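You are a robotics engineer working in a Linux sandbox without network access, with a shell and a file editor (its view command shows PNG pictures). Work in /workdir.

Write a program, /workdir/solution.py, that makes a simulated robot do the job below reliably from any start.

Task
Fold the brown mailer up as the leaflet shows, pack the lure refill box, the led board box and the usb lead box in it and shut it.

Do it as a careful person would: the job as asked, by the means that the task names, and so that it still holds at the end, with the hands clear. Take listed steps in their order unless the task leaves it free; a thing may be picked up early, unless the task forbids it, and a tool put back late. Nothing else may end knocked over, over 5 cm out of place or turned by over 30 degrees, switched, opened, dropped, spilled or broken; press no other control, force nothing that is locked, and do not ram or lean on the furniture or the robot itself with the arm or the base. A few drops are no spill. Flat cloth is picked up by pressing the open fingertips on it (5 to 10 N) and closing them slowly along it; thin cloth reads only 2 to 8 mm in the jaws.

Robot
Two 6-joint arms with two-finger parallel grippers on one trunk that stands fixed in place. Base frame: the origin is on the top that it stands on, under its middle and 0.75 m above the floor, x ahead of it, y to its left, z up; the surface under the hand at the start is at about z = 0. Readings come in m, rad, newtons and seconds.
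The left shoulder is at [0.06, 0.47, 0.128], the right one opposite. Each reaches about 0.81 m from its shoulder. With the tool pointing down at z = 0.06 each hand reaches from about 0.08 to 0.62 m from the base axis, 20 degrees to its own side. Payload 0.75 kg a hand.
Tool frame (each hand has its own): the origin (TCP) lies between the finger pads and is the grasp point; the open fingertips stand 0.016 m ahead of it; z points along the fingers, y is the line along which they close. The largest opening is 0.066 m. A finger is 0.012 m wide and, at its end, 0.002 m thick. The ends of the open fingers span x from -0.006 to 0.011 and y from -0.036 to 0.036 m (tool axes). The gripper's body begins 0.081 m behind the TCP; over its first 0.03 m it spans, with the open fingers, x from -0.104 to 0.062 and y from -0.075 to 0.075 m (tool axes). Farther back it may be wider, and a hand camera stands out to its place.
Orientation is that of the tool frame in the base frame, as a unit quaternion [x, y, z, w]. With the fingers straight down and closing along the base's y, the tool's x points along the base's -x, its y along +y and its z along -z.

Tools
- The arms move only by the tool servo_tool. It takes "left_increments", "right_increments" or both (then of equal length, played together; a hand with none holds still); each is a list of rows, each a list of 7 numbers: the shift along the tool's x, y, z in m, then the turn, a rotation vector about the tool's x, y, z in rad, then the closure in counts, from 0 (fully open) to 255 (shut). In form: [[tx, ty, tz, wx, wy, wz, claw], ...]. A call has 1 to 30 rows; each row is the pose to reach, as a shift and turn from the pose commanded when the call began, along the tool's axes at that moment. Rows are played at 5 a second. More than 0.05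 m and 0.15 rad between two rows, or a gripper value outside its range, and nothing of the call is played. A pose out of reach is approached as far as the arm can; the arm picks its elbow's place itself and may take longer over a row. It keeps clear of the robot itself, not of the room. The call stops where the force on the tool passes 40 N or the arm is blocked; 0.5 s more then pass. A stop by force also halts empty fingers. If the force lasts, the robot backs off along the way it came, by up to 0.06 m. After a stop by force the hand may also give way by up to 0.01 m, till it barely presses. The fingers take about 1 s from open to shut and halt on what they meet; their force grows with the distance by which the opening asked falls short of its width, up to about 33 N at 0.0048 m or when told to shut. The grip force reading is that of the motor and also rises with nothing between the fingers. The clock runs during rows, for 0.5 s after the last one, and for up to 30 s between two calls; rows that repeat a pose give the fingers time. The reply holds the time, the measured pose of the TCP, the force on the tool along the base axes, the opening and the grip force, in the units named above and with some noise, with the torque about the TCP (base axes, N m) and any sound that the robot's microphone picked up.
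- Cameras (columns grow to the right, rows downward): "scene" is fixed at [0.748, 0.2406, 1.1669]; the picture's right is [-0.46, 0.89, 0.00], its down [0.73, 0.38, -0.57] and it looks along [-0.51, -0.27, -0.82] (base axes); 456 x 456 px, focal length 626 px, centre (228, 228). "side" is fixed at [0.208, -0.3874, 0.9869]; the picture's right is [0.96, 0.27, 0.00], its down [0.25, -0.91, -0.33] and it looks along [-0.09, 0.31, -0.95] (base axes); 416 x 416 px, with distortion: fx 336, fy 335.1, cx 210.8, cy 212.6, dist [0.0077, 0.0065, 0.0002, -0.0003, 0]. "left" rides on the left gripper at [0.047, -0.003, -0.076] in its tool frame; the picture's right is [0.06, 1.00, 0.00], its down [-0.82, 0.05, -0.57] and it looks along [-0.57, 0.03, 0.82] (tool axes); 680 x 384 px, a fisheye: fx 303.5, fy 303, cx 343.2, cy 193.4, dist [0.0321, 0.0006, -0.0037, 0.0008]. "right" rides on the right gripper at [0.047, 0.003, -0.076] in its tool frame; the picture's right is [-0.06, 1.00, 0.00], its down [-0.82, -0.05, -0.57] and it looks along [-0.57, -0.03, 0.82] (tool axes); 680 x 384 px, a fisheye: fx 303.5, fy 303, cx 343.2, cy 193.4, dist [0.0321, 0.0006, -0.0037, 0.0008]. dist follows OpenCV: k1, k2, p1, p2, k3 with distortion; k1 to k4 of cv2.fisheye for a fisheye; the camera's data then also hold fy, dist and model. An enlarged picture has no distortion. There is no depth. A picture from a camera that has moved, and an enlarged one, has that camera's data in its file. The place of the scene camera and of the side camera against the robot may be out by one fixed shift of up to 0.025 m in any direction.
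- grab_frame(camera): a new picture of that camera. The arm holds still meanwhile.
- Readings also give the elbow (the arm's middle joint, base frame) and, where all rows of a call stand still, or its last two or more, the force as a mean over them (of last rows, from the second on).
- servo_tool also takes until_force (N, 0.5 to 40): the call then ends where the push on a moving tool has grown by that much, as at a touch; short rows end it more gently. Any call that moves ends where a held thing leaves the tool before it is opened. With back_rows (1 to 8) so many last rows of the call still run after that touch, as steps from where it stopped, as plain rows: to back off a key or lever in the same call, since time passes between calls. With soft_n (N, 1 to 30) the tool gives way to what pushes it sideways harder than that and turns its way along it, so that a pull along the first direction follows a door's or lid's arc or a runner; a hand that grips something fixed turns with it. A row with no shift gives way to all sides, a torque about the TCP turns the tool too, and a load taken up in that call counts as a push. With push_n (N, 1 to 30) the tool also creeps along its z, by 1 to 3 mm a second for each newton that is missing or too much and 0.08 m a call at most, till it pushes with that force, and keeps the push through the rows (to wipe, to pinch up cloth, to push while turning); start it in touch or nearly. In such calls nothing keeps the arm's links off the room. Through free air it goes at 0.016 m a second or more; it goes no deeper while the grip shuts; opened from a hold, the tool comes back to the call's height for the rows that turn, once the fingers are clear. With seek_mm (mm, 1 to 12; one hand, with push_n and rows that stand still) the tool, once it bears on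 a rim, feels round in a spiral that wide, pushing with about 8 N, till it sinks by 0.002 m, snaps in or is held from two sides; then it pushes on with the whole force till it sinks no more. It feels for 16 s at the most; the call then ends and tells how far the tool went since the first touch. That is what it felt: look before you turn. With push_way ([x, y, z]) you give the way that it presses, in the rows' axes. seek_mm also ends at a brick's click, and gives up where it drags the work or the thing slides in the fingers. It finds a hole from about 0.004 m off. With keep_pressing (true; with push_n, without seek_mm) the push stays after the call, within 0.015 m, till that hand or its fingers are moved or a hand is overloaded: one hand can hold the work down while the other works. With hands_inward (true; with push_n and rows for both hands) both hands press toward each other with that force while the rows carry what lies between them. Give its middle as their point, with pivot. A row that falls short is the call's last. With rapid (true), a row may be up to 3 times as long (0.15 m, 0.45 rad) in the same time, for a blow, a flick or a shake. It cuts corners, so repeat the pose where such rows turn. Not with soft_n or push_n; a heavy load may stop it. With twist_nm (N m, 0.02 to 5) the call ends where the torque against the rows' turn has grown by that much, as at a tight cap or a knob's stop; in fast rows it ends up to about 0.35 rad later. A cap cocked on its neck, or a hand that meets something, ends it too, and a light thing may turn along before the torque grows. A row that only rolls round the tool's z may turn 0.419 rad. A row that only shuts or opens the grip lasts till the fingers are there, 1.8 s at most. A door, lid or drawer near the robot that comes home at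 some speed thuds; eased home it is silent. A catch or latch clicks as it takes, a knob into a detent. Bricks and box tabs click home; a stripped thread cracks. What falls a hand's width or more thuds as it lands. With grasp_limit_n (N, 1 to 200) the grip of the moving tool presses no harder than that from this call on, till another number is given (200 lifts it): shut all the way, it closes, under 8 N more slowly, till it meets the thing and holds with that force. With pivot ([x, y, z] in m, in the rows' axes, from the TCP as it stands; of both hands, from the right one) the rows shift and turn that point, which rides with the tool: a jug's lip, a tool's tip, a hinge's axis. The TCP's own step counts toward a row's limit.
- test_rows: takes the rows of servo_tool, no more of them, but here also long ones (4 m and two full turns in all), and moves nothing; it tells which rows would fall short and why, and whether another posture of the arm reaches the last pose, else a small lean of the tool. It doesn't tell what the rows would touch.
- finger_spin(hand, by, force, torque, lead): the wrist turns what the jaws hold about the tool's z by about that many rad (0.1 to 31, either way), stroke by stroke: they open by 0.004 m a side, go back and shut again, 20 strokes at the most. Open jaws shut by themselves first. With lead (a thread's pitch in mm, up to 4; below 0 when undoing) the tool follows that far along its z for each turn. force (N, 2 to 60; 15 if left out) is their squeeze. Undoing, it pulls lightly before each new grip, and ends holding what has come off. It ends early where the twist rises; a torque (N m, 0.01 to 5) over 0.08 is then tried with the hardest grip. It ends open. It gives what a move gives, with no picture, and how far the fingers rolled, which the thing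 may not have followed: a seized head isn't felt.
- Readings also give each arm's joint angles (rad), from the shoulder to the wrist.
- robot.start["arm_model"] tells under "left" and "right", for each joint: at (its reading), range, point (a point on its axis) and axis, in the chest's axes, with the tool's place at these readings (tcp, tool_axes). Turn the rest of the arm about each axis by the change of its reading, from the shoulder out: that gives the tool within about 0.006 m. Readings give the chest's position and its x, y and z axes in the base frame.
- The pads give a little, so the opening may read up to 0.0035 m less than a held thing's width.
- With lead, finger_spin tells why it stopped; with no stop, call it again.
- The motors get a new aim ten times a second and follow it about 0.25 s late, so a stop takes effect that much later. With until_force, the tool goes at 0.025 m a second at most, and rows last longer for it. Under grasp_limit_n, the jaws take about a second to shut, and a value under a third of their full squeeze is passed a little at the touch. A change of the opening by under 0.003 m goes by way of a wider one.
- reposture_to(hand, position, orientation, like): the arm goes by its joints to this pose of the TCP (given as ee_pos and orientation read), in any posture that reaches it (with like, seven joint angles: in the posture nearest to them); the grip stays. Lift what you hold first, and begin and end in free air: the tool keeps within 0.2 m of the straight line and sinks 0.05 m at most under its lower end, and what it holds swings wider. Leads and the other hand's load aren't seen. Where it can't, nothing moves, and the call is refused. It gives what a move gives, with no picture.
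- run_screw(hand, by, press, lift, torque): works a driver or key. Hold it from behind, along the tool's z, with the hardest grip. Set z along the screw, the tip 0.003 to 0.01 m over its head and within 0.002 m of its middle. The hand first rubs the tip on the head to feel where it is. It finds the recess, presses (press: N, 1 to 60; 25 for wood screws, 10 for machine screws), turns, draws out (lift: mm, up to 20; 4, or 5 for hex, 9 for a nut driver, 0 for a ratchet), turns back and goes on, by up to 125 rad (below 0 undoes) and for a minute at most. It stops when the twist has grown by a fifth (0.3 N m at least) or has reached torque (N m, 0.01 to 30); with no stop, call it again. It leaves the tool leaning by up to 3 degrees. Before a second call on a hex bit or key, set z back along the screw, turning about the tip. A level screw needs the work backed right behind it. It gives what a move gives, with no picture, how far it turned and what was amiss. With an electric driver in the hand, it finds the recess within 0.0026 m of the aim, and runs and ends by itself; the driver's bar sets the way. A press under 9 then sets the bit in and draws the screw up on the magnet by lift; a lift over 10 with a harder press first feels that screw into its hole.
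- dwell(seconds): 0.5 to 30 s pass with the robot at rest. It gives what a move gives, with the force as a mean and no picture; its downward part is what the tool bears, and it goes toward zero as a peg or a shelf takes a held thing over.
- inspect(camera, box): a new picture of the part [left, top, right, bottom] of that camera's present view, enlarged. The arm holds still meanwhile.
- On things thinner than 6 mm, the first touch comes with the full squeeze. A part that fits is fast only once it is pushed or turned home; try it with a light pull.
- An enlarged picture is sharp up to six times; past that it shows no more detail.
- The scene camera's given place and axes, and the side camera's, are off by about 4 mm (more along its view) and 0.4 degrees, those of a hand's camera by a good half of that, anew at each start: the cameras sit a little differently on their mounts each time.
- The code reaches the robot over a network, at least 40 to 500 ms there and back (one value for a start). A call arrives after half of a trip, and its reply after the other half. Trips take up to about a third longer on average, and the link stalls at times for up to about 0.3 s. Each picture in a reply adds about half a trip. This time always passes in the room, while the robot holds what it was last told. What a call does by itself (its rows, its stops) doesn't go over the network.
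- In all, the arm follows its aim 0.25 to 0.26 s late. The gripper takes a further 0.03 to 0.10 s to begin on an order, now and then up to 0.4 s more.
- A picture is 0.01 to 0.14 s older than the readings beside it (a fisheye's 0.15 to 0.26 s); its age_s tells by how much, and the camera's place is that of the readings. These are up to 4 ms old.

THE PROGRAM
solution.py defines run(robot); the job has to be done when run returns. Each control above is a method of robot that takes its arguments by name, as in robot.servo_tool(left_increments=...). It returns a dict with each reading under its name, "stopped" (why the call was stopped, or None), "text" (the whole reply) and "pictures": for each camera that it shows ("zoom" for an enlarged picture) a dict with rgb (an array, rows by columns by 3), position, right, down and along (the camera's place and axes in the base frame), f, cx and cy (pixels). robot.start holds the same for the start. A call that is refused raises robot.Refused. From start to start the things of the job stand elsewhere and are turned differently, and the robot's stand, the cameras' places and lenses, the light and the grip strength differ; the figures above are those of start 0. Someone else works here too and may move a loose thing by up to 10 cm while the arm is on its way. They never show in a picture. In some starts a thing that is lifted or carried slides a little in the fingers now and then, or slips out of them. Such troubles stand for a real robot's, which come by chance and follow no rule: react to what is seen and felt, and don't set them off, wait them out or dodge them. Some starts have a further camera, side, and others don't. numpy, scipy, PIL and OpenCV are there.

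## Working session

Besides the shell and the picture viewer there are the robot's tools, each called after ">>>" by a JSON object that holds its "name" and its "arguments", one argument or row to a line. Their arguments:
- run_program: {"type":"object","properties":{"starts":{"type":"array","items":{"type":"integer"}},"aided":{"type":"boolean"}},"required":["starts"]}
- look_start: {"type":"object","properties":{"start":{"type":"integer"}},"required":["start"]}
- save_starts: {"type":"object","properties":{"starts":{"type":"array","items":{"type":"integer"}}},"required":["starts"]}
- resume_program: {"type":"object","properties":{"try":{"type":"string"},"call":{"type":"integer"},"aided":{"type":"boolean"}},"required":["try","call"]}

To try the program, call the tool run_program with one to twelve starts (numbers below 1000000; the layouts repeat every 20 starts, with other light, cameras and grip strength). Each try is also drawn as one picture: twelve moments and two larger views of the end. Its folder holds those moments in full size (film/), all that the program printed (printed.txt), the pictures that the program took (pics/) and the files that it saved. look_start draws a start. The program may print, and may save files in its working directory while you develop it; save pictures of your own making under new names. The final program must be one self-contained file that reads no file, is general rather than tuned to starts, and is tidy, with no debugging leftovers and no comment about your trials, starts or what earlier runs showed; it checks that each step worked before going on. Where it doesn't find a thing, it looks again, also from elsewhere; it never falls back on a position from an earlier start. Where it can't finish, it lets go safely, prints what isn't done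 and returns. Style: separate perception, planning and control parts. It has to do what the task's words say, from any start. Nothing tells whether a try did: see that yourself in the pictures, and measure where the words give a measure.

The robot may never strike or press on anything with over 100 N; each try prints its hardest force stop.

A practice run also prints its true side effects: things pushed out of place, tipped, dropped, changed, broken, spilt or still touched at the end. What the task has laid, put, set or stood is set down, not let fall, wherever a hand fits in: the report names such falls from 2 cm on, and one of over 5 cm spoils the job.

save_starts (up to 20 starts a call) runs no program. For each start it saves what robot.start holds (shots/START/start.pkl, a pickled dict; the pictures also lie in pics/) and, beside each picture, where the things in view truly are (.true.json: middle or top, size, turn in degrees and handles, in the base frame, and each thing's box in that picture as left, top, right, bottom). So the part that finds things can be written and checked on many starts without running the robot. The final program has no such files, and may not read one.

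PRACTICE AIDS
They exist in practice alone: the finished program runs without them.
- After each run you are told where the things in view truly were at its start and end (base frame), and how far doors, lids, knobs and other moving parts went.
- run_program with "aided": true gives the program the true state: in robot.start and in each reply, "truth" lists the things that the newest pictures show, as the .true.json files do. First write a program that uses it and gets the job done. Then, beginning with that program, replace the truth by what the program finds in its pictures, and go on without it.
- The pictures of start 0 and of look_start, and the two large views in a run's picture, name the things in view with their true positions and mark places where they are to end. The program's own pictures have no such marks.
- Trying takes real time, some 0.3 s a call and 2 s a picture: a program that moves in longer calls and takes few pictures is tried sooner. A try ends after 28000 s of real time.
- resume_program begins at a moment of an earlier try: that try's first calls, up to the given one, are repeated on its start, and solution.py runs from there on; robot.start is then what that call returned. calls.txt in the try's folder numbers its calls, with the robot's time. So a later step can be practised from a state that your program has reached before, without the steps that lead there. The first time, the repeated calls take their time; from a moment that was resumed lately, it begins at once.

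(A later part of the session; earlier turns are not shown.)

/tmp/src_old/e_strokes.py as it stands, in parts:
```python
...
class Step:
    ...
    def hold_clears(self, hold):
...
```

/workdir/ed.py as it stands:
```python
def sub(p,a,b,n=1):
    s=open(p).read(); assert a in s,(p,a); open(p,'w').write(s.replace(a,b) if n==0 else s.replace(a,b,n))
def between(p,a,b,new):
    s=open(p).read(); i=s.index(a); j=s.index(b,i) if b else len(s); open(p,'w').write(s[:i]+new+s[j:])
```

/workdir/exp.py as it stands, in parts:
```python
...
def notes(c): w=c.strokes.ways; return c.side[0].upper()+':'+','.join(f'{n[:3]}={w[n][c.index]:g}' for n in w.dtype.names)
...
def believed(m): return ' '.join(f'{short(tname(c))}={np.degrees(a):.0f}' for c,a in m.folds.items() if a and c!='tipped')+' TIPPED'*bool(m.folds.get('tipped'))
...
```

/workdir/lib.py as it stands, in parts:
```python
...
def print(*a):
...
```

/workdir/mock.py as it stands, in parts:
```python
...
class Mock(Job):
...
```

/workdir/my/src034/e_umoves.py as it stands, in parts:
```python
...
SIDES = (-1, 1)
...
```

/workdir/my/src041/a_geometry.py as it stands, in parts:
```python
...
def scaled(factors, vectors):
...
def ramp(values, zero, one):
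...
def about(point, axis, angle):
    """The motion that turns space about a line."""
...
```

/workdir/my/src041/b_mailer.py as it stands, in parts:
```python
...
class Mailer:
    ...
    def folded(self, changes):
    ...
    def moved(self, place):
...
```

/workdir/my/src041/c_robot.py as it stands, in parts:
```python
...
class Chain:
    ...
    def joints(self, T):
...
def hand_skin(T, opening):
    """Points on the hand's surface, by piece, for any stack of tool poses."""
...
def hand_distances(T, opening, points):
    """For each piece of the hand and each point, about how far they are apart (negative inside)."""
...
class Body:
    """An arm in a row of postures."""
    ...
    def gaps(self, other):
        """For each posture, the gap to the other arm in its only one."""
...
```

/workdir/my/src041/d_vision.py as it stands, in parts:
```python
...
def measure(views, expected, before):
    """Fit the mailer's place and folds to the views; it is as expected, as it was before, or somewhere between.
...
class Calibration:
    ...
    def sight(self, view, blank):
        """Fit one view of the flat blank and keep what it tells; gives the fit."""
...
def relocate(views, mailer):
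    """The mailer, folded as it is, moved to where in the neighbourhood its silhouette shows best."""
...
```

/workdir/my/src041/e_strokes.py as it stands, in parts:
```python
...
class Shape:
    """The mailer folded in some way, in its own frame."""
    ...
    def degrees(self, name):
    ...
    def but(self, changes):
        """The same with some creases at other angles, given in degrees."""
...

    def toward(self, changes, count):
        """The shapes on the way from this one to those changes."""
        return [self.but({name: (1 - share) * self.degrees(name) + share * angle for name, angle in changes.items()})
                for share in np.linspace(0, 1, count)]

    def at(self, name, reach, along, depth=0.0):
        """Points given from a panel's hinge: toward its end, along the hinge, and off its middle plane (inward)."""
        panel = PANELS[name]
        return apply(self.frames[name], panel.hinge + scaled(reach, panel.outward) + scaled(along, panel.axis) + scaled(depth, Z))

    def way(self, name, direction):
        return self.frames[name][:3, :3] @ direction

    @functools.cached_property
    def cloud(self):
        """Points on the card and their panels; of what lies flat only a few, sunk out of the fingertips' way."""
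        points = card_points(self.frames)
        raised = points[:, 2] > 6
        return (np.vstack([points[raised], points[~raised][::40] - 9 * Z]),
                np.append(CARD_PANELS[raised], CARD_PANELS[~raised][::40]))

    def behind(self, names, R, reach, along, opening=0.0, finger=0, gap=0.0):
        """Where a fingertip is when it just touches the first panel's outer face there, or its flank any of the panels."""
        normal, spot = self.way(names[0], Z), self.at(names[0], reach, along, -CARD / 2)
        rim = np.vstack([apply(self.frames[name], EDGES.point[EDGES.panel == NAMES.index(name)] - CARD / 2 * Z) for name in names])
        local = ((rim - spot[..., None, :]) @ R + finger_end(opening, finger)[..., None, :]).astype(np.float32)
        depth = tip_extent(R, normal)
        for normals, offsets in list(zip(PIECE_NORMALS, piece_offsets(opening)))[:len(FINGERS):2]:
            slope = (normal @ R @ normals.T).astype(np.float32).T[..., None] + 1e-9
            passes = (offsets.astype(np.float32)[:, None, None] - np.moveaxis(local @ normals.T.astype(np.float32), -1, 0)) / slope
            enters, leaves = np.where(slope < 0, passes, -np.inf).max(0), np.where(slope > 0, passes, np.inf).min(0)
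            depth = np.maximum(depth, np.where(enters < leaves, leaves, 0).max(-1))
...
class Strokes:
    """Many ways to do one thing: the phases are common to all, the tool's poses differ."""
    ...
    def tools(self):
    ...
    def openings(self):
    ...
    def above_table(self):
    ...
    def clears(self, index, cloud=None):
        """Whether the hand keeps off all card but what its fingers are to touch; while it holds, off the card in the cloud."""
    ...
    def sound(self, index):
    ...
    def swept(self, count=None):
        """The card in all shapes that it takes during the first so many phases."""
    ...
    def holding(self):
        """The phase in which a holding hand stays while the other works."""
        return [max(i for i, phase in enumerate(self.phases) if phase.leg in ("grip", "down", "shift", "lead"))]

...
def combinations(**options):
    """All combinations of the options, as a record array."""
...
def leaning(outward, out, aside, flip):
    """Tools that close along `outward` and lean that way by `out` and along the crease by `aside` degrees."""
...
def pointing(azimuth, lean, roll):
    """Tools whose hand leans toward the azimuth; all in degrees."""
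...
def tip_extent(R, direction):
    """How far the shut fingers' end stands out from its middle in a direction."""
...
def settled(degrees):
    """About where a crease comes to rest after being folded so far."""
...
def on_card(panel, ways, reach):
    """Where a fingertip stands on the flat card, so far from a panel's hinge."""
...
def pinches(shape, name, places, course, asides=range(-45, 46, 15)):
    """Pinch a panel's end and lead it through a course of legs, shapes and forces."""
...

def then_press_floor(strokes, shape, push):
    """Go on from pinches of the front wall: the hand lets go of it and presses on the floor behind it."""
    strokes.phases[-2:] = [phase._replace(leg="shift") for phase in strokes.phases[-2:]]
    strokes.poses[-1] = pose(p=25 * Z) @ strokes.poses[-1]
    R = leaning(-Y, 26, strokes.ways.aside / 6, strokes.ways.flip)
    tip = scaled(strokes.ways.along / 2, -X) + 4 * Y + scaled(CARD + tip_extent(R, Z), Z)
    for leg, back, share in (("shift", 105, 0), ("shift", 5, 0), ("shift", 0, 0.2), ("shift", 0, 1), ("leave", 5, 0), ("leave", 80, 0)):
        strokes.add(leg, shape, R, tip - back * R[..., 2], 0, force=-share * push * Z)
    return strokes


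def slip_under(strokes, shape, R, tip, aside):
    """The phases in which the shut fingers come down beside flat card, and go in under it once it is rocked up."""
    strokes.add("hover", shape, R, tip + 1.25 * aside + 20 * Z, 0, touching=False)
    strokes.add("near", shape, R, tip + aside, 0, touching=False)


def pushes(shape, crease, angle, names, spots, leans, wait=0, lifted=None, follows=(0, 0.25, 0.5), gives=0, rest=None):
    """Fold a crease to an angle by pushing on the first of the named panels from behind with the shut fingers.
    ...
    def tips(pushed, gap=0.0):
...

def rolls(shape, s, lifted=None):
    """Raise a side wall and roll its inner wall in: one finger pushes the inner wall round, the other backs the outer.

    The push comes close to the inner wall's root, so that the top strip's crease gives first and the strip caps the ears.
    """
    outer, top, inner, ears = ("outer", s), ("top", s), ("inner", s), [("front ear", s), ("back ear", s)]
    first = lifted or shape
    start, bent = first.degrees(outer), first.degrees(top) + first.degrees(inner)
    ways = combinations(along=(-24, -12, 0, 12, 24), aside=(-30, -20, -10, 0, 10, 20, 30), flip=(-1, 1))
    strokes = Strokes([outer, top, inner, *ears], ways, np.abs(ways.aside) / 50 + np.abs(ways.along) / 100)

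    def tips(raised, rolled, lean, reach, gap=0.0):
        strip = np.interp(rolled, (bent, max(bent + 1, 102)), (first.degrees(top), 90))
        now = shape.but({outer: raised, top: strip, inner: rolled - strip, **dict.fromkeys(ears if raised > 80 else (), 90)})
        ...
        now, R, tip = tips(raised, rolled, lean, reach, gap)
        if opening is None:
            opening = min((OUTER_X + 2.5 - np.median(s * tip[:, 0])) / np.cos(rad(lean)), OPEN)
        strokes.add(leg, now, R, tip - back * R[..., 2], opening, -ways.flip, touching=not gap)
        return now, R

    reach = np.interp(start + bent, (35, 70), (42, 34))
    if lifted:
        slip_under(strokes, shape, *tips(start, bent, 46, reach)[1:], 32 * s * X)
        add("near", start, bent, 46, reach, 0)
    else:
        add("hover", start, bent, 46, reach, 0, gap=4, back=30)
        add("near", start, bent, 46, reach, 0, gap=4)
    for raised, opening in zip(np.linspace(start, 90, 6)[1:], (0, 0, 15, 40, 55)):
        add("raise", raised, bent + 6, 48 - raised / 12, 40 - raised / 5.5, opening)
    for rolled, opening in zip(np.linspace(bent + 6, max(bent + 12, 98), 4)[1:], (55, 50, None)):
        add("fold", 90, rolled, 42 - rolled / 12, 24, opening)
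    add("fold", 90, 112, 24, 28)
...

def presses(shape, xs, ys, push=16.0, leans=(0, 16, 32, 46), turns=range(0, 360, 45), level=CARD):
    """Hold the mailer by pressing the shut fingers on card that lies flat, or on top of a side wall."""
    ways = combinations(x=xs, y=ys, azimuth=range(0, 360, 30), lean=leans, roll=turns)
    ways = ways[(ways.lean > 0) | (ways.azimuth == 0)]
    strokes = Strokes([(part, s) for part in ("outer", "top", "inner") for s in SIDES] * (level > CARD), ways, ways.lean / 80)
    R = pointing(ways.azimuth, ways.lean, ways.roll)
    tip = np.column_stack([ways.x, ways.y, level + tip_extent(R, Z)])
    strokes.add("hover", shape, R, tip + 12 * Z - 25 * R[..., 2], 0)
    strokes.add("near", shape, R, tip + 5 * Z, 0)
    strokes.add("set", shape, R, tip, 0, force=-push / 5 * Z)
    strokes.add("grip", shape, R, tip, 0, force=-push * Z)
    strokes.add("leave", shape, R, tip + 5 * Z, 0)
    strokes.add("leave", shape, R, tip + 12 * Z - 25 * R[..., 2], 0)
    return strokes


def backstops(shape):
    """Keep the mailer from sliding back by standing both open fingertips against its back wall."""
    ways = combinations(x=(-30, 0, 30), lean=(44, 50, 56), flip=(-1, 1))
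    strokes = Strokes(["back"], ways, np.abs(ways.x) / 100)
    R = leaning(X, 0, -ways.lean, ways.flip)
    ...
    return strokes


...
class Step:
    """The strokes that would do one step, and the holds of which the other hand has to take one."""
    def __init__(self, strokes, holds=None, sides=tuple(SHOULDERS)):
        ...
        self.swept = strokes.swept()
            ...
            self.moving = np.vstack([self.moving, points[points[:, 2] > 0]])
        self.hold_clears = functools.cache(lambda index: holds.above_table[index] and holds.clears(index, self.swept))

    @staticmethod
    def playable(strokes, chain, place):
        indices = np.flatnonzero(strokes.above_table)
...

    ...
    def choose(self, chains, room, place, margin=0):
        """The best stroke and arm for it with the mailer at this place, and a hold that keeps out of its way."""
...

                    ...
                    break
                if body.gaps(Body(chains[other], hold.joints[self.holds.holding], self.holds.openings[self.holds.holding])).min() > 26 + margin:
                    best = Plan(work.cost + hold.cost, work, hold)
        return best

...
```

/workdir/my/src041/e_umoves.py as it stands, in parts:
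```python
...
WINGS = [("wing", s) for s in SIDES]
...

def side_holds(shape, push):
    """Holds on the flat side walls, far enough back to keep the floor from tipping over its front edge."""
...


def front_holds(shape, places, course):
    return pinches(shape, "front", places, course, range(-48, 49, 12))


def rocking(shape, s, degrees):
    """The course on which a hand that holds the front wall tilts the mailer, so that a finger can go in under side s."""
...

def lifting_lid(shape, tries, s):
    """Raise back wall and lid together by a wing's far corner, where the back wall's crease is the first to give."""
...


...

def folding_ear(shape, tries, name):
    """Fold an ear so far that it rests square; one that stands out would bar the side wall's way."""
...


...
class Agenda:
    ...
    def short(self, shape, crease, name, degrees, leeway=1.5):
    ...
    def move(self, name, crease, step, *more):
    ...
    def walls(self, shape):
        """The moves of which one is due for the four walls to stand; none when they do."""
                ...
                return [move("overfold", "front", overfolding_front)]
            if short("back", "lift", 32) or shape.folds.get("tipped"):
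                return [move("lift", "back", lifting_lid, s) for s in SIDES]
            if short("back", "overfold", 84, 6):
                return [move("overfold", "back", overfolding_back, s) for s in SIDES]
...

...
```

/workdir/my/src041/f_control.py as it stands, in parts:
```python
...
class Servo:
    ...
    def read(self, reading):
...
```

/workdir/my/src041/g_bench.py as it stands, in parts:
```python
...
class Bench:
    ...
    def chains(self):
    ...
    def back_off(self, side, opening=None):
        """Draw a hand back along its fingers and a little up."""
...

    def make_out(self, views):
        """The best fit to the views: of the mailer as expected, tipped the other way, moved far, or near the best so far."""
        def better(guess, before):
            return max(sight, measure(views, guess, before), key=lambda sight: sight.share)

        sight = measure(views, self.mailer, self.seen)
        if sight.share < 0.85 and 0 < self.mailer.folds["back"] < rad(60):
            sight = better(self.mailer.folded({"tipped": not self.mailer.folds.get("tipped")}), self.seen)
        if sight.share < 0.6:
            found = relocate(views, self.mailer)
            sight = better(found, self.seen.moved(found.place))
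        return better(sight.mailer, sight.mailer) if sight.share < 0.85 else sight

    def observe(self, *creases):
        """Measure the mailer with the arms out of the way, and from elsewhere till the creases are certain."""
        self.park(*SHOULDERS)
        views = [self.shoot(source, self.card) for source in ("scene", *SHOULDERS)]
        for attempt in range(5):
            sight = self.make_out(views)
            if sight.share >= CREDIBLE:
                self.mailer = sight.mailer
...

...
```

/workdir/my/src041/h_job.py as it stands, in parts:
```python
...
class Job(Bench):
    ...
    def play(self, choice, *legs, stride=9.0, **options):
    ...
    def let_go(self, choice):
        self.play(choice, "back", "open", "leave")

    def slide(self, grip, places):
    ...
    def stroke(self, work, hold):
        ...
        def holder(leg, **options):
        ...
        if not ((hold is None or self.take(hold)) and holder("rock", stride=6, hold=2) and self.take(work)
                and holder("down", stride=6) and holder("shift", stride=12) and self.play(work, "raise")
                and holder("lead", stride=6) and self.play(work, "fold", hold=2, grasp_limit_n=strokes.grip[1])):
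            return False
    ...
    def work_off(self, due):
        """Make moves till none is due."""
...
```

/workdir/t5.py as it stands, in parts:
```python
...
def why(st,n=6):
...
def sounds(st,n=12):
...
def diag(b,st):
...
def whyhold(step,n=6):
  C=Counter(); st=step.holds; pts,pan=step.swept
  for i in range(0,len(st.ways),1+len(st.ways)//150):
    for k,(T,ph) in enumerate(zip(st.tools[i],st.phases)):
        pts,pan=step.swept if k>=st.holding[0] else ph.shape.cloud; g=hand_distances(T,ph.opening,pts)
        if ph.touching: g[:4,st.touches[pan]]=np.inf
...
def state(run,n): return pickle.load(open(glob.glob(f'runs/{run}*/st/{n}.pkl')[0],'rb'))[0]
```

```bash
cd /workdir; cat > t6.py <<'E'
from ed import *
S='src/e_strokes.py'; M='src/e_umoves.py'; J='src/h_job.py'; B='src/g_bench.py'
between(S,'def then_press_floor','def rolls','''def pushes(shape, crease, angle, names, spots, leans, wait=0, follows=(0, 0.25, 0.5), gives=0, rest=None):
    """Fold a crease to an angle by pushing on the first of the named panels from behind with the shut fingers.

    spots gives the fingertips' place on the panel (reach, along) for angles of the crease.
    The hand turns along with the panel by one of the shares in follows; the panel's parent gives by some degrees.
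    """
    name, parent = names[0], PANELS[crease].parent
    start, hinge = shape.degrees(crease), shape.way(crease, PANELS[crease].axis)
    way, after = shape.toward({crease: angle}, 8), shape.but({crease: rest or max(settled(angle - 6), start)})
    if gives:
        way = [pushed.but({parent: shape.degrees(parent) + gives * np.cos(pushed.folds[crease])}) for pushed in way]
        after = after.but({parent: min(shape.degrees(parent), 76)})
    ways = combinations(azimuth=range(0, 360, 15), lean=leans, roll=range(0, 360, 45), follow=follows, rise=(0, 20)[:1 + bool(gives)])

    def turned(pushed):
        share = (pushed.degrees(crease) - start) / (angle - start)
        follow = Rotation.from_rotvec(scaled(ways.follow * share * rad(angle - start), hinge)).as_matrix()
        return follow @ pointing(ways.azimuth, ways.lean - ways.rise * max(share, 0) ** 2, ways.roll)

    def spot(pushed):
        return [np.interp(pushed.degrees(crease), list(spots), part) for part in zip(*spots.values())]

    fingers = np.array([turned(pushed)[..., 2] for pushed in way])
    facing = np.array([z @ pushed.way(name, Z) for z, pushed in zip(fingers, way)])
    outward = np.sign(spot(shape)[1]) * shape.way(name, PANELS[name].axis)
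    from_side = fingers[0] @ outward < -0.45 if len(names) > 1 else True
    apt = from_side & (facing.min(0) > (-0.45 if len(names) > 1 else -0.3)) & (facing[-1] > -0.25) & (fingers.max(0)[:, 2] < -0.2)
    ways, facing = ways[apt], facing[[0, -1]][:, apt]
    strokes = Strokes(names, ways, ways.lean / 200 + ways.follow / 4 + 0.5 * ramp(facing, 0.2, -0.45).sum(0), wait=wait)

    def add(leg, pushed, gap=0.0, back=0.0):
        R = turned(pushed)
        strokes.add(leg, pushed, R, pushed.behind(names, R, *spot(pushed), gap=gap) - back * R[..., 2], 0, touching=not gap)

    add("hover", shape, 9, 35)
    add("near", shape, 9)
    for pushed in way[1:]:
        add("fold", pushed)
    for pushed in way[-2::-1]:
        if pushed.folds[crease] > after.folds[crease]:
            add("back", pushed)
    add("back", after, 12)
    add("leave", after, 14, 35)
    return strokes


''')
sub(S,'''        slip_under(strokes, shape, *tips(start, bent, 46, reach)[1:], 32 * s * X)
''','''        _, R, tip = tips(start, bent, 46, reach)
        strokes.add("hover", shape, R, tip + 40 * s * X + 20 * Z, 0, touching=False)
        strokes.add("near", shape, R, tip + 32 * s * X, 0, touching=False)
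''')
sub(S,'''so that the top strip's crease gives first and the strip caps the ears.
''','''so that the top strip's crease gives first and the strip caps the ears.
    A side that lies flat is rocked up by the other hand; lifted is the shape in which it then comes to rest on the fingers.
''')
between(S,'def presses','def backstops','''def presses(shape, xs, ys, push=16.0, leans=(0, 16, 32, 46), turns=range(0, 360, 45), level=CARD, opening=0):
    """Hold the mailer by pressing the fingertips on card that lies flat, or on top of a side wall."""
    ways = combinations(x=xs, y=ys, azimuth=range(0, 360, 30), lean=leans, roll=(0, 180) if opening else turns)
    ways = ways[(ways.lean > 0) | (ways.azimuth == 0) | bool(opening)]
    strokes = Strokes([(part, s) for part in ("outer", "top", "inner") for s in SIDES] * (level > CARD), ways, ways.lean / 80)
    R = pointing(ways.azimuth, ways.lean, ways.roll)
    tip = np.column_stack([ways.x, ways.y, level + tip_extent(R, Z)])
    strokes.add("hover", shape, R, tip + 12 * Z - 25 * R[..., 2], opening)
    strokes.add("near", shape, R, tip + 5 * Z, opening)
    strokes.add("set", shape, R, tip, opening, force=-push / 5 * Z)
    strokes.add("grip", shape, R, tip, opening, force=-push * Z)
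    strokes.add("leave", shape, R, tip + 5 * Z, opening)
    strokes.add("leave", shape, R, tip + 12 * Z - 25 * R[..., 2], opening)
    return strokes


''')
sub(S,'''    def toward(self, changes, count):''','''    def leaned(self, degrees):
        """The same turned about the back wall's crease, so that the floor rises by so much."""
        return Shape({**self.folds, "tipped": 0}, about(PANELS["back"].hinge, PANELS["back"].axis, -rad(degrees)))

    def toward(self, changes, count):''')
sub(S,'if phase.leg in ("grip", "down", "shift", "lead"))]','if phase.leg in ("grip", "down", "lead"))]')
sub(S,'''                if body.gaps(Body(chains[other], hold.joints[self.holds.holding], self.holds.openings[self.holds.holding])).min() > 26 + margin:
''','''                if all(body.gaps(Body(chains[other], hold.joints[[i]], self.holds.openings[i]))[meanwhile].min() > 26 + margin
                       for i, meanwhile in self.pairings):
''')
sub(S,'''    @staticmethod
    def playable(''','''    @functools.cached_property
    def pairings(self):
        """The holding hand's phases, each with those of the working hand that go with it."""
        legs = [phase.leg for phase in self.strokes.phases[:self.held]]
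        meanwhile = {"rock": ("hover", "near"), "down": ("near", "raise"), "lead": ("fold",)}
        last = self.holds.holding[0]
        return [(last, np.array(legs) != "")] + [(i, np.isin(legs, meanwhile[phase.leg]))
                                                 for i, phase in enumerate(self.holds.phases[:last]) if phase.leg in meanwhile]

    @staticmethod
    def playable(''')
sub(S,'''meanwhile = {"rock": ("hover", "near"), "down": ("near", "raise"), "lead": ("fold",)}''','''meanwhile = {"rock": ("hover", "near"), "down": ("near", "raise")}''')
between(M,'def side_holds','def front_holds','')
between(M,'def lifting_lid','def folding_ear','''def lifting_back(shape, tries):
    """One hand pins the back wall to the table while the other swings the floor up, and then sets the floor down again."""
    shape, angle = shape.but({"tipped": 1}), 96 + 4 * tries
    rest = max(settled(angle), shape.degrees("back"))
    course = [("fold", led) for led in shape.toward({"back": angle}, 7)[1:] + shape.but({"back": angle}).toward({"back": rest}, 4)[1:]]
    course += [("finish", shape.but({"back": rest}).leaned(degrees)) for degrees in np.linspace(rest, 0, 5)[1:]]
    strokes = pinches(shape, "front", (-60, -30, 30, 60), [(*leg, NO_FORCE) for leg in course], range(-60, 61, 12))
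    return Step(strokes, presses(shape, (-75, -40, 0, 40, 75), [BACK_Y + 30], 18, (36, 48, 60)))


def overfolding_back(shape, tries, s):
    """The fingers take the lid by a wing and then move to its root, so that its own crease holds."""
    spots = {65: (72, s * 95), 115: (22, s * 62)}
    holds = presses(shape, (-180, -160, -140, 140, 160, 180), [0], 20, (0, 20, 40), opening=60)
    holds.costs += np.abs(holds.ways.x - s * 100) / 500
    return Step(pushes(shape, "back", min(147 + 2 * tries, 151), ["lid", *WINGS], spots, (38, 48, 58, 68), 10), holds)


''')
sub(M,'''            if short("back", "lift", 32) or shape.folds.get("tipped"):
                return [move("lift", "back", lifting_lid, s) for s in SIDES]
''','''            if shape.degrees("back") < 20 or shape.folds.get("tipped"):
                return [move("lift", "back", lifting_back)]
''')
sub(J,'''                and holder("down", stride=6) and holder("shift", stride=12) and self.play(work, "raise")
                and holder("lead", stride=6) and''','''                and holder("down", stride=6) and self.play(work, "raise")
                and holder("lead", stride=6) and''')
sub(J,'''        self.play(choice, "back", "open", "leave")
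''','''        if not self.play(choice, "back", "open", "leave") and not self.play(choice, "open", "leave"):
            self.back_off(choice.side, choice.strokes.openings[-1])
''')
between(B,'    def make_out','    def observe','''    def make_out(self, views):
        """The best fit to the views: of the mailer as expected or as it was before, on its floor or tipped, there or moved far."""
        def guesses():
            shapes = [self.mailer] if self.mailer is self.seen else [self.mailer, self.seen]
            shapes += [shape.folded({"tipped": not shape.folds.get("tipped")}) for shape in shapes if 0 < shape.folds["back"] < rad(65)]
            yield self.mailer, self.seen
            yield from ((shape, shape) for shape in shapes if shape.folds.get("tipped") != self.mailer.folds.get("tipped"))
            for shape in shapes if best.share < 0.7 else ():
                found = relocate(views, shape)
                yield found, self.seen.moved(found.place) if shape is self.mailer else found
            yield best.mailer, best.mailer

        best = None
        for guess in guesses():
            best = max(filter(None, (best, measure(views, *guess))), key=lambda sight: sight.share)
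            if best.share >= 0.85:
                break
        return best

''')
E
python3 t6.py; cat > t7.py <<'E'
from t5 import *
for run,n in (('041_start8',45),('041_start4',119)):
    b=state(run,n) if n==45 else None
    if b is None:
        b=state(run,139)
    sh=b.shape; t=time.time(); st=lifting_back(sh,0); sounds(st.strokes,60); why(st.strokes); whyhold(st); diag(b,st)
    p=st.choose(b.chains,b.room,b.mailer.place); print(p and (p.cost,notes(p.work),notes(p.hold)),time.time()-t)
E
timeout 300 python3 t7.py
```

```text
  sound 44 of 88 ('along', 'aside', 'flip') [(-60.0, 0.0, -1.0), (-60.0, 0.0, 1.0), (-30.0, 0.0, -1.0), (-30.0, 0.0, 1.0), (30.0, 0.0, -1.0), (30.0, 0.0, 1.0), (60.0, 0.0, -1.0), (60.0, 0.0, 1.0), (-60.0, -12.0, -1.0), (-60.0, -12.0, 1.0), (-30.0, -12.0, -1.0), (-30.0, -12.0, 1.0), (30.0, -12.0, -1.0), (30.0, -12.0, 1.0), (60.0, -12.0, -1.0), (60.0, -12.0, 1.0), (60.0, 12.0, 1.0), (60.0, 12.0, -1.0), (30.0, 12.0, 1.0), (30.0, 12.0, -1.0), (-30.0, 12.0, 1.0), (-30.0, 12.0, -1.0), (-60.0, 12.0, 1.0), (-60.0, 12.0, -1.0), (-60.0, -24.0, -1.0), (-60.0, -24.0, 1.0), (-30.0, -24.0, -1.0), (-30.0, -24.0, 1.0), (30.0, -24.0, -1.0), (30.0, -24.0, 1.0), (60.0, -24.0, -1.0), (60.0, -24.0, 1.0), (-60.0, 24.0, -1.0), (-60.0, 24.0, 1.0), (-30.0, 24.0, -1.0), (-30.0, 24.0, 1.0), (30.0, 24.0, -1.0), (30.0, 24.0, 1.0), (60.0, 24.0, -1.0), (60.0, 24.0, 1.0), (-30.0, -36.0, 1.0), (-30.0, -36.0, -1.0), (30.0, 36.0, 1.0), (30.0, 36.0, -1.0)]
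  why [('1near c front', 12), ('2grip c front', 12), ('3fold c front', 12), ('4fold c front', 12), ('5fold c front', 12), ('6fold c front', 12)]
  whyhold [('4leave f floor', 70), ('4leave f lid', 70), ('5leave f floor', 70), ('3grip f floor', 67), ('3grip f lid', 65), ('3grip f back', 62)]
  room [31.98]   left work 0 0 [] holds 0    right work 12 5 [(0.73, 'R:alo=60,asi=-24,fli=1')] holds 0 
None 1.985888957977295
  sound 44 of 88 ('along', 'aside', 'flip') [(-60.0, 0.0, -1.0), (-60.0, 0.0, 1.0), (-30.0, 0.0, -1.0), (-30.0, 0.0, 1.0), (30.0, 0.0, -1.0), (30.0, 0.0, 1.0), (60.0, 0.0, -1.0), (60.0, 0.0, 1.0), (-60.0, -12.0, -1.0), (-60.0, -12.0, 1.0), (-30.0, -12.0, -1.0), (-30.0, -12.0, 1.0), (30.0, -12.0, -1.0), (30.0, -12.0, 1.0), (60.0, -12.0, -1.0), (60.0, -12.0, 1.0), (60.0, 12.0, 1.0), (60.0, 12.0, -1.0), (30.0, 12.0, 1.0), (30.0, 12.0, -1.0), (-30.0, 12.0, 1.0), (-30.0, 12.0, -1.0), (-60.0, 12.0, 1.0), (-60.0, 12.0, -1.0), (-60.0, -24.0, -1.0), (-60.0, -24.0, 1.0), (-30.0, -24.0, -1.0), (-30.0, -24.0, 1.0), (30.0, -24.0, -1.0), (30.0, -24.0, 1.0), (60.0, -24.0, -1.0), (60.0, -24.0, 1.0), (-60.0, 24.0, -1.0), (-60.0, 24.0, 1.0), (-30.0, 24.0, -1.0), (-30.0, 24.0, 1.0), (30.0, 24.0, -1.0), (30.0, 24.0, 1.0), (60.0, 24.0, -1.0), (60.0, 24.0, 1.0), (-30.0, -36.0, 1.0), (-30.0, -36.0, -1.0), (30.0, 36.0, 1.0), (30.0, 36.0, -1.0)]
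  why [('1near c front', 12), ('2grip c front', 12), ('3fold c front', 12), ('4fold c front', 12), ('5fold c front', 12), ('6fold c front', 12)]
  whyhold [('4leave f floor', 70), ('4leave f lid', 70), ('5leave f floor', 70), ('3grip f floor', 67), ('3grip f lid', 65), ('3grip f back', 62)]
  room [37.38]   left work 3 0 [] holds 0    right work 2 2 [(4.5, 'R:alo=-30,asi=-36,fli=-1')] holds 0 
None 1.9864625930786133
```

```bash
cd /workdir; cat > t6.py <<'E'
from ed import *
S='src/e_strokes.py'
sub(S,'''        self.hold_clears = functools.cache(lambda index: holds.above_table[index] and holds.clears(index, self.swept))
''','''        while_held = strokes.swept(self.held)
        self.hold_clears = functools.cache(lambda index: holds.above_table[index] and holds.clears(index, while_held))
''')
sub('t5.py','pts,pan=step.swept if k>=','pts,pan=SW if k>=')
sub('t5.py','st=step.holds; pts,pan=step.swept','st=step.holds; SW=step.strokes.swept(step.held)')
sub('t7.py','sounds(st.strokes,60); why(st.strokes); ','')
E
python3 t6.py; timeout 300 python3 t7.py; cat >> mock.py <<'E'
E
cat > t8.py <<'E'
from t5 import *
import mock
class Stop(Exception): pass
for k in map(int,sys.argv[1:]):
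    b=mock.Mock(k); t=time.process_time(); r='ok'
    def due(shape):
        m=b.agenda.walls(shape); return m if m and m[0].name[0] in('lift','overfold') else []
    try: b.work_off(due)
    except Trouble as e: r='TROUBLE '+str(e)+' | '+believed(b.mailer)
    log(k,r,xyt(b.mailer.place),'slides',b.slid,f'sim {b.driver.t:.0f} cpu {time.process_time()-t:.0f}',*b.costs,flush=True)
E
V=1 timeout 400 python3 t8.py 8 4
```

```text
  whyhold [('4leave P front', 87), ('3grip P front', 82), ('3grip f floor', 78), ('4leave f floor', 77), ('5leave P front', 73), ('5leave f floor', 70)]
  room [31.98]   left work 0 0 [] holds 0    right work 12 5 [(0.73, 'R:alo=60,asi=-24,fli=1')] holds 0 
None 1.4333503246307373
  whyhold [('4leave P front', 84), ('3grip P front', 83), ('3grip f floor', 78), ('4leave f floor', 77), ('5leave f floor', 70), ('5leave P front', 70)]
  room [37.38]   left work 3 0 [] holds 0    right work 2 2 [(4.5, 'R:alo=-30,asi=-36,fli=-1')] holds 0 
None 1.3719148635864258
 plan ('lift', 'front') 0.21 R:alo=62,asi=0,fli=1 1s t=6
 plan ('lift', 'front') 0.26 R:alo=62,asi=0,fli=1 0s t=25
 plan ('lift', 'front') 0.62 L:alo=30,asi=16,fli=1 0s t=42
 plan ('overfold', 'front') 0.0 R:alo=0,asi=0,fli=1 0s t=68
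8 TROUBLE the arms cannot get at the mailer to lift back | FW=85 [ 206.  -16. -109.] slides 0 sim 92 cpu 4 0.2 0.3 0.6 0.0
 plan ('lift', 'front') 0.34 R:alo=-62,asi=0,fli=-1 1s t=6
 plan ('lift', 'front') 0.4 R:alo=-62,asi=0,fli=-1 0s t=25
 plan ('lift', 'front') 0.4 R:alo=-30,asi=-16,fli=-1 0s t=42
 plan ('overfold', 'front') 0.4 R:alo=-45,asi=-16,fli=-1 0s t=62
4 TROUBLE the arms cannot get at the mailer to lift back | FW=85 [ 269. -150.  112.] slides 0 sim 81 cpu 3 0.3 0.4 0.4 0.4
```

```bash
cd /workdir; cat > t7.py <<'E'
from t5 import *
def lb(shape,angle,ys,leans):
    shape=shape.but({"tipped": 1})
    rest = max(settled(angle), shape.degrees("back"))
    course = [("fold", led) for led in shape.toward({"back": angle}, 7)[1:] + shape.but({"back": angle}).toward({"back": rest}, 4)[1:]]
    course += [("finish", shape.but({"back": rest}).leaned(degrees)) for degrees in np.linspace(rest, 0, 5)[1:]]
    strokes = pinches(shape, "front", (-60, -30, 30, 60), [(*leg, NO_FORCE) for leg in course], range(-60, 61, 12))
    return Step(strokes, presses(shape, (-80, -40, 0, 40, 80), BACK_Y+vec(*ys), 18, leans))
b=state('041_start8',45); sh=b.shape; ch=b.chains['left']
for angle in (70,80,90,100):
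  for ys in ([30],[45],[58]):
    st=lb(sh,angle,ys,(40,50,60,66)); H=[i for i in range(len(st.holds.ways)) if st.hold_clears(i)]
    # hand-hand gaps only
    best=[]
    W=[i for i in range(len(st.strokes.ways)) if st.strokes.sound(i) and abs(st.strokes.ways.aside[i])>=24]
    for w in W:
        sk=hand_skin(st.strokes.tools[w][:st.held],3.).reshape(-1,3)
        for h in H:
            best.append((hand_distances(st.holds.tools[h][3],0,sk).min(),w,h))
    best.sort(reverse=True)
    print(angle,ys,len(H),sum(g>26 for g,_,_ in best),[(round(g),st.strokes.ways[w],st.holds.ways[h]) for g,w,h in best[:2]])
E
timeout 300 python3 t7.py | sed 's/np.record//g; s/, dtype=[^]]*\]//g'
```

```text
70 [30] 151 398 [(82, ((60, 24, 1)), ((80, 86.5, 60, 50, 270))), (82, ((-60, -24, -1)), ((-80, 86.5, 120, 50, 90)))]
70 [45] 241 708 [(103, ((60, 24, 1)), ((80, 101.5, 60, 40, 315))), (103, ((-60, -24, -1)), ((-80, 101.5, 120, 40, 45)))]
70 [58] 269 862 [(105, ((60, 24, 1)), ((80, 114.5, 60, 40, 315))), (105, ((-60, -24, -1)), ((-80, 114.5, 120, 40, 45)))]
80 [30] 30 46 [(57, ((60, 24, 1)), ((80, 86.5, 90, 40, 0))), (57, ((-60, -24, -1)), ((-80, 86.5, 90, 40, 0)))]
80 [45] 106 194 [(82, ((60, 24, 1)), ((80, 101.5, 60, 50, 270))), (82, ((-60, -24, -1)), ((-80, 101.5, 120, 50, 90)))]
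80 [58] 153 356 [(94, ((60, 24, 1)), ((80, 114.5, 60, 40, 315))), (91, ((60, 24, 1)), ((80, 114.5, 30, 40, 0)))]
90 [30] 0 0 []
90 [45] 9 8 [(52, ((60, 24, 1)), ((80, 101.5, 90, 50, 180))), (52, ((-60, -24, -1)), ((-80, 101.5, 90, 50, 180)))]
90 [58] 42 62 [(70, ((60, 24, 1)), ((80, 114.5, 60, 50, 225))), (70, ((-60, -24, -1)), ((-80, 114.5, 120, 50, 135)))]
100 [30] 0 0 []
100 [45] 0 0 []
100 [58] 20 22 [(49, ((60, 24, 1)), ((80, 114.5, 90, 40, 180))), (49, ((-60, -24, -1)), ((-80, 114.5, 90, 40, 180)))]
```

```bash
cd /workdir; cat > t6.py <<'E'
from ed import *
M='src/e_umoves.py'
sub(M,'shape, angle = shape.but({"tipped": 1}), 96 + 4 * tries','shape, angle = shape.but({"tipped": 1}), 84')
sub(M,'''    return Step(strokes, presses(shape, (-75, -40, 0, 40, 75), [BACK_Y + 30], 18, (36, 48, 60)))''','''    holds = presses(shape, (-80, -40, 0, 40, 80), (BACK_Y + 42, BACK_Y + 52), 20, (40, 50, 60))
    holds.costs += (holds.ways.y - BACK_Y - 42) / 40
    return Step(strokes, holds)''')
sub(M,'rest = max(settled(angle), shape.degrees("back"))','rest = max(settled(angle), min(shape.degrees("back"), angle))')
E
python3 t6.py; (V=1 timeout 500 python3 t8.py 8 2 3 9 > my/a.txt &  V=1 timeout 500 python3 t8.py 4 0 1 > my/b.txt; wait); grep -v "'front')" my/a.txt my/b.txt | cut -c9-170
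```

```text
: slide L:alo=40,asi=0,fli=1 [ 206.  -16. -109.] -> [346.  64. 101.] 16
: plan ('lift', 'back') 1.86 L:alo=-60,asi=-24,fli=1 R:x=-80,y=98.5,azi=90,lea=50,rol=180 4s t=118
: slide L:alo=40,asi=0,fli=-1 [346.  64. 101.] -> [326.  44. -59.] 17
: plan ('overfold', 'back') 1.15 L:azi=120,lea=68,rol=270,fol=0,ris=0 R:x=180,y=0,azi=0,lea=20,rol=0 5s t=182
:8 ok [326.  44. -59.] slides 2 sim 215 cpu 12 0.2 0.3 0.6 0.0 1.9 1.2
: slide L:alo=40,asi=0,fli=1 [ 231.    8. -130.] -> [331.  88. 100.] 14
: plan ('lift', 'back') 1.55 L:alo=-60,asi=-12,fli=1 R:x=-80,y=98.5,azi=120,lea=50,rol=180 4s t=102
: slide L:alo=40,asi=0,fli=1 [331.  88. 100.] -> [311. -12. -50.] 16
: plan ('overfold', 'back') 1.15 L:azi=120,lea=68,rol=225,fol=0,ris=0 R:x=180,y=0,azi=0,lea=20,rol=0 4s t=159
:2 ok [311. -12. -50.] slides 2 sim 194 cpu 12 0.0 0.0 0.0 0.0 1.6 1.2
: slide L:x=40,y=20,azi=0,lea=0,rol=240 [110. 164. -72.] -> [150. 204. -72.] 3
: slide L:alo=40,asi=30,fli=-1 [150. 204. -72.] -> [130.  64. -92.] 8
: plan ('lift', 'back') 2.13 L:alo=60,asi=12,fli=-1 R:x=80,y=98.5,azi=60,lea=50,rol=180 3s t=110
: slide L:alo=40,asi=30,fli=-1 [130.  64. -92.] -> [230.  44. -72.] 6
: plan ('overfold', 'back') 1.48 L:azi=135,lea=48,rol=225,fol=0,ris=0 R:x=180,y=0,azi=0,lea=20,rol=0 3s t=166
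:3 ok [230.  44. -72.] slides 3 sim 199 cpu 10 0.5 0.0 0.0 0.0 2.1 1.5
: slide L:x=40,y=20,azi=0,lea=0,rol=240 [167.  85. -85.] -> [167. 205. -85.] 7
: slide L:alo=40,asi=0,fli=-1 [167. 205. -85.] -> [ 167.  185. -105.] 3
: slide L:alo=40,asi=0,fli=1 [ 167.  185. -105.] -> [ 167.  205. -105.] 2
: plan ('lift', 'back') 1.91 R:alo=-60,asi=-24,fli=1 L:x=-80,y=108.5,azi=90,lea=40,rol=0 7s t=127
: slide L:alo=40,asi=0,fli=-1 [ 167.  205. -105.] -> [267.  65. -65.] 8
: plan ('overfold', 'back') 1.18 L:azi=120,lea=68,rol=90,fol=0,ris=0 R:x=180,y=0,azi=0,lea=20,rol=0 3s t=194
:9 ok [267.  65. -65.] slides 4 sim 231 cpu 14 1.2 1.2 0.1 0.0 1.9 1.2
: slide R:alo=40,asi=0,fli=1 [ 269. -150.  112.] -> [ 349. -130.   72.] 5
: slide R:alo=40,asi=0,fli=-1 [ 349. -130.   72.] -> [ 189. -190.  -68.] 15
: plan ('lift', 'back') 1.58 L:alo=60,asi=24,fli=-1 R:x=80,y=108.5,azi=90,lea=40,rol=0 10s t=119
: plan ('overfold', 'back') 1.65 L:azi=120,lea=68,rol=180,fol=0,ris=0 R:x=180,y=0,azi=30,lea=40,rol=0 0s t=167
:4 ok [ 189. -190.  -68.] slides 2 sim 201 cpu 14 0.3 0.4 0.4 0.4 1.6 1.7
:0 TROUBLE the arms cannot get at the mailer to lift back | FW=85 [  86. -189.   33.] slides 0 sim 78 cpu 2 0.7 0.8 0.9 0.4
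:1 TROUBLE the arms cannot get at the mailer to lift back | FW=85 [  91. -124.   31.] slides 0 sim 86 cpu 4 0.4 1.4 1.2 0.4
```

```bash
cd /workdir; cp -r src my/src042inv; cat > t6.py <<'E'
from ed import *
S='src/e_strokes.py'; M='src/e_umoves.py'; J='src/h_job.py'
old=open('my/src041/e_strokes.py').read()
def cut(s,a,b): i=s.index(a); return s[i:s.index(b,i)]
between(S,'def pushes','def presses','''def then_straddle(strokes, shape, push):
    """Go on from pinches of the front wall: the outer finger stays against it, and the inner comes down on the floor."""
    del strokes.phases[-2:], strokes.poses[-2:]
    ways = strokes.ways
    R, anvil = leaning(-Y, 0, ways.aside, ways.flip), on_card(PANELS["front"], ways, -61)
    for leg, ahead, height, share in (("shift", 4, 40, 0), ("shift", 1, 8, 0), ("shift", 0, 0, 0.3), ("shift", 0, 0, 1),
                                      ("leave", 3, 5, 0), ("leave", 14, 40, 0), ("leave", 14, 80, 0)):
        strokes.add(leg, shape, R, anvil - ahead * Y - scaled(height / -R[:, 2, 2], R[..., 2]), OPEN, -ways.flip, -share * push * Z)
    return strokes


'''+cut(old,'def slip_under','def presses'))
between(S,'    def leaned','    def toward','')
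sub(S,'if phase.leg in ("grip", "down", "lead"))]','if phase.leg in ("grip", "down", "shift", "lead"))]')
between(M,'def lifting_back','def overfolding_back','''def lifting_back(shape, tries, s):
    """Raise back wall and lid together by a wing's far corner, where the back wall's crease is the first to give."""
    level = shape.but({"tipped": 0})
    lifted = level.but({"back": max(shape.degrees("back") + 8, 24)})
    holds = then_straddle(front_holds(shape, (-60, -30, 30, 60), rocking(level, s, 12)), level, 18)
    holds.costs += np.abs(holds.ways.along + s * 60) / 150
    return Step(pushes(level, "back", max(86, lifted.degrees("back") + 10), ["lid", *WINGS], {0: (72, s * 90)}, (46, 52), 5, lifted), holds)


''')
sub(M,'return [move("lift", "back", lifting_back)]','return [move("lift", "back", lifting_back, s) for s in SIDES]')
sub(J,'holder("down", stride=6) and self.play(work, "raise")','holder("down", stride=6) and holder("shift") and self.play(work, "raise")')
E
python3 t6.py; (V=1 timeout 500 python3 t8.py 8 2 3 9 > my/a.txt &  V=1 timeout 500 python3 t8.py 4 0 1 > my/b.txt; wait); grep -v "'front')" my/a.txt my/b.txt | cut -c9-170
```

```text
: plan ('lift', 'back') 0.87 R:azi=45,lea=52,rol=90,fol=0,ris=0 L:alo=-60,asi=12,fli=-1 0s t=92
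: plan ('overfold', 'back') 1.3 R:azi=60,lea=68,rol=90,fol=0,ris=0 L:x=-180,y=0,azi=180,lea=20,rol=0 1s t=133
:8 ok [ 206.  -16. -109.] slides 0 sim 164 cpu 4 0.2 0.3 0.6 0.0 0.9 1.3
: slide R:alo=-40,asi=0,fli=1 [ 231.    8. -130.] -> [211.   8. -80.] 6
: plan ('lift', 'back') 0.87 L:azi=135,lea=52,rol=225,fol=0,ris=0 R:alo=30,asi=0,fli=1 3s t=92
: plan ('overfold', 'back') 1.43 L:azi=135,lea=68,rol=225,fol=0,ris=0 R:x=180,y=0,azi=30,lea=40,rol=180 0s t=130
:2 ok [211.   8. -80.] slides 1 sim 159 cpu 5 0.0 0.0 0.0 0.0 0.9 1.4
: slide L:x=40,y=20,azi=0,lea=0,rol=240 [110. 164. -72.] -> [150. 204. -72.] 3
: slide L:alo=40,asi=0,fli=-1 [150. 204. -72.] -> [190. 244. 168.] 13
: plan ('lift', 'back') 1.52 R:azi=135,lea=52,rol=180,fol=0,ris=0 L:alo=30,asi=24,fli=1 2s t=111
: slide L:alo=40,asi=0,fli=-1 [190. 244. 168.] -> [230.  24. -62.] 14
: plan ('overfold', 'back') 1.15 L:azi=120,lea=68,rol=225,fol=0,ris=0 R:x=180,y=0,azi=0,lea=20,rol=0 3s t=179
:3 ok [230.  24. -62.] slides 3 sim 214 cpu 8 0.5 0.0 0.0 0.0 1.5 1.2
: slide L:x=40,y=20,azi=0,lea=0,rol=240 [167.  85. -85.] -> [167. 205. -85.] 7
: slide L:alo=40,asi=0,fli=-1 [167. 205. -85.] -> [207. 165. 175.] 11
: plan ('lift', 'back') 1.03 R:azi=135,lea=52,rol=315,fol=0,ris=0 L:alo=30,asi=0,fli=1 2s t=115
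: plan ('overfold', 'back') 1.39 R:azi=120,lea=68,rol=180,fol=0,ris=0 L:x=-180,y=0,azi=240,lea=40,rol=180 0s t=159
:9 ok [207. 165. 175.] slides 2 sim 195 cpu 5 1.2 1.2 0.1 0.0 1.0 1.4
: slide R:alo=-40,asi=0,fli=1 [ 269. -150.  112.] -> [309. -50. 162.] 6
: plan ('lift', 'back') 1.11 R:azi=135,lea=52,rol=315,fol=0,ris=0 L:alo=60,asi=-24,fli=1 2s t=98
: slide R:alo=-40,asi=0,fli=1 [309. -50. 162.] -> [ 329. -150.  -48.] 16
: plan ('overfold', 'back') 1.15 L:azi=120,lea=68,rol=180,fol=0,ris=0 R:x=180,y=0,azi=0,lea=20,rol=0 3s t=167
:4 ok [ 329. -150.  -48.] slides 2 sim 201 cpu 8 0.3 0.4 0.4 0.4 1.1 1.2
: slide R:alo=-40,asi=0,fli=-1 [  86. -189.   33.] -> [ 226.  -89. -167.] 20
: plan ('lift', 'back') 1.09 R:azi=135,lea=46,rol=315,fol=0,ris=0 L:alo=60,asi=-12,fli=-1 1s t=97
: plan ('overfold', 'back') 1.33 R:azi=120,lea=68,rol=270,fol=0,ris=0 L:x=-180,y=0,azi=240,lea=40,rol=0 0s t=143
:0 ok [ 226.  -89. -167.] slides 1 sim 178 cpu 3 0.7 0.8 0.9 0.4 1.1 1.3
: slide R:alo=40,asi=0,fli=-1 [  91. -124.   31.] -> [ 111. -104. -159.] 18
: plan ('lift', 'back') 0.91 R:azi=135,lea=52,rol=90,fol=0,ris=0 L:alo=30,asi=0,fli=1 2s t=104
: slide R:alo=40,asi=0,fli=1 [ 111. -104. -159.] -> [ 231. -164.  -59.] 12
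: plan ('overfold', 'back') 1.18 L:azi=120,lea=68,rol=225,fol=0,ris=0 R:x=180,y=0,azi=0,lea=20,rol=0 3s t=169
:1 ok [ 231. -164.  -59.] slides 2 sim 203 cpu 6 0.4 1.4 1.2 0.4 0.9 1.2
```

```bash
cd /workdir; cat > t6.py <<'E'
from ed import *
M='src/e_umoves.py'
sub(M,'(-180, -160, -140, 140, 160, 180), [0], 20, (0, 20, 40), opening=60)','(-158, -146, 146, 158), [0], 20, (20, 30, 40), opening=60)')
E
python3 t6.py; (V=1 timeout 500 python3 t8.py 8 2  > my/a.txt &  V=1 timeout 500 python3 t8.py 4 0  > my/b.txt; wait); grep -v "'front')" my/a.txt my/b.txt | cut -c9-170
```

```text
: plan ('lift', 'back') 0.87 R:azi=45,lea=52,rol=90,fol=0,ris=0 L:alo=-60,asi=12,fli=-1 0s t=92
: plan ('overfold', 'back') 1.54 R:azi=60,lea=68,rol=90,fol=0,ris=0 L:x=-158,y=0,azi=180,lea=40,rol=180 1s t=133
:8 ok [ 206.  -16. -109.] slides 0 sim 161 cpu 4 0.2 0.3 0.6 0.0 0.9 1.5
: slide R:alo=-40,asi=0,fli=1 [ 231.    8. -130.] -> [211.   8. -80.] 6
: plan ('lift', 'back') 0.87 L:azi=135,lea=52,rol=225,fol=0,ris=0 R:alo=30,asi=0,fli=1 3s t=92
: slide R:alo=40,asi=0,fli=1 [211.   8. -80.] -> [231.   8. -70.] 2
: plan ('overfold', 'back') 1.36 L:azi=120,lea=68,rol=270,fol=0,ris=0 R:x=158,y=0,azi=0,lea=40,rol=180 5s t=144
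:2 ok [231.   8. -70.] slides 2 sim 174 cpu 10 0.0 0.0 0.0 0.0 0.9 1.4
: slide R:alo=-40,asi=0,fli=1 [ 269. -150.  112.] -> [309. -50. 162.] 6
: plan ('lift', 'back') 1.11 R:azi=135,lea=52,rol=315,fol=0,ris=0 L:alo=60,asi=-24,fli=1 2s t=98
: slide R:alo=-40,asi=0,fli=1 [309. -50. 162.] -> [ 229. -150.  -58.] 15
: plan ('overfold', 'back') 1.36 L:azi=120,lea=68,rol=225,fol=0,ris=0 R:x=158,y=0,azi=0,lea=40,rol=180 3s t=166
:4 ok [ 229. -150.  -58.] slides 2 sim 198 cpu 8 0.3 0.4 0.4 0.4 1.1 1.4
: slide R:alo=-40,asi=0,fli=-1 [  86. -189.   33.] -> [ 226.  -89. -167.] 20
: plan ('lift', 'back') 1.09 R:azi=135,lea=46,rol=315,fol=0,ris=0 L:alo=60,asi=-12,fli=-1 1s t=97
: slide R:alo=40,asi=0,fli=1 [ 226.  -89. -167.] -> [ 226. -249.  -47.] 14
: plan ('overfold', 'back') 1.83 L:azi=120,lea=68,rol=180,fol=0,ris=0 R:x=158,y=0,azi=0,lea=40,rol=0 2s t=166
:0 ok [ 226. -249.  -47.] slides 2 sim 201 cpu 6 0.7 0.8 0.9 0.4 1.1 1.8
```

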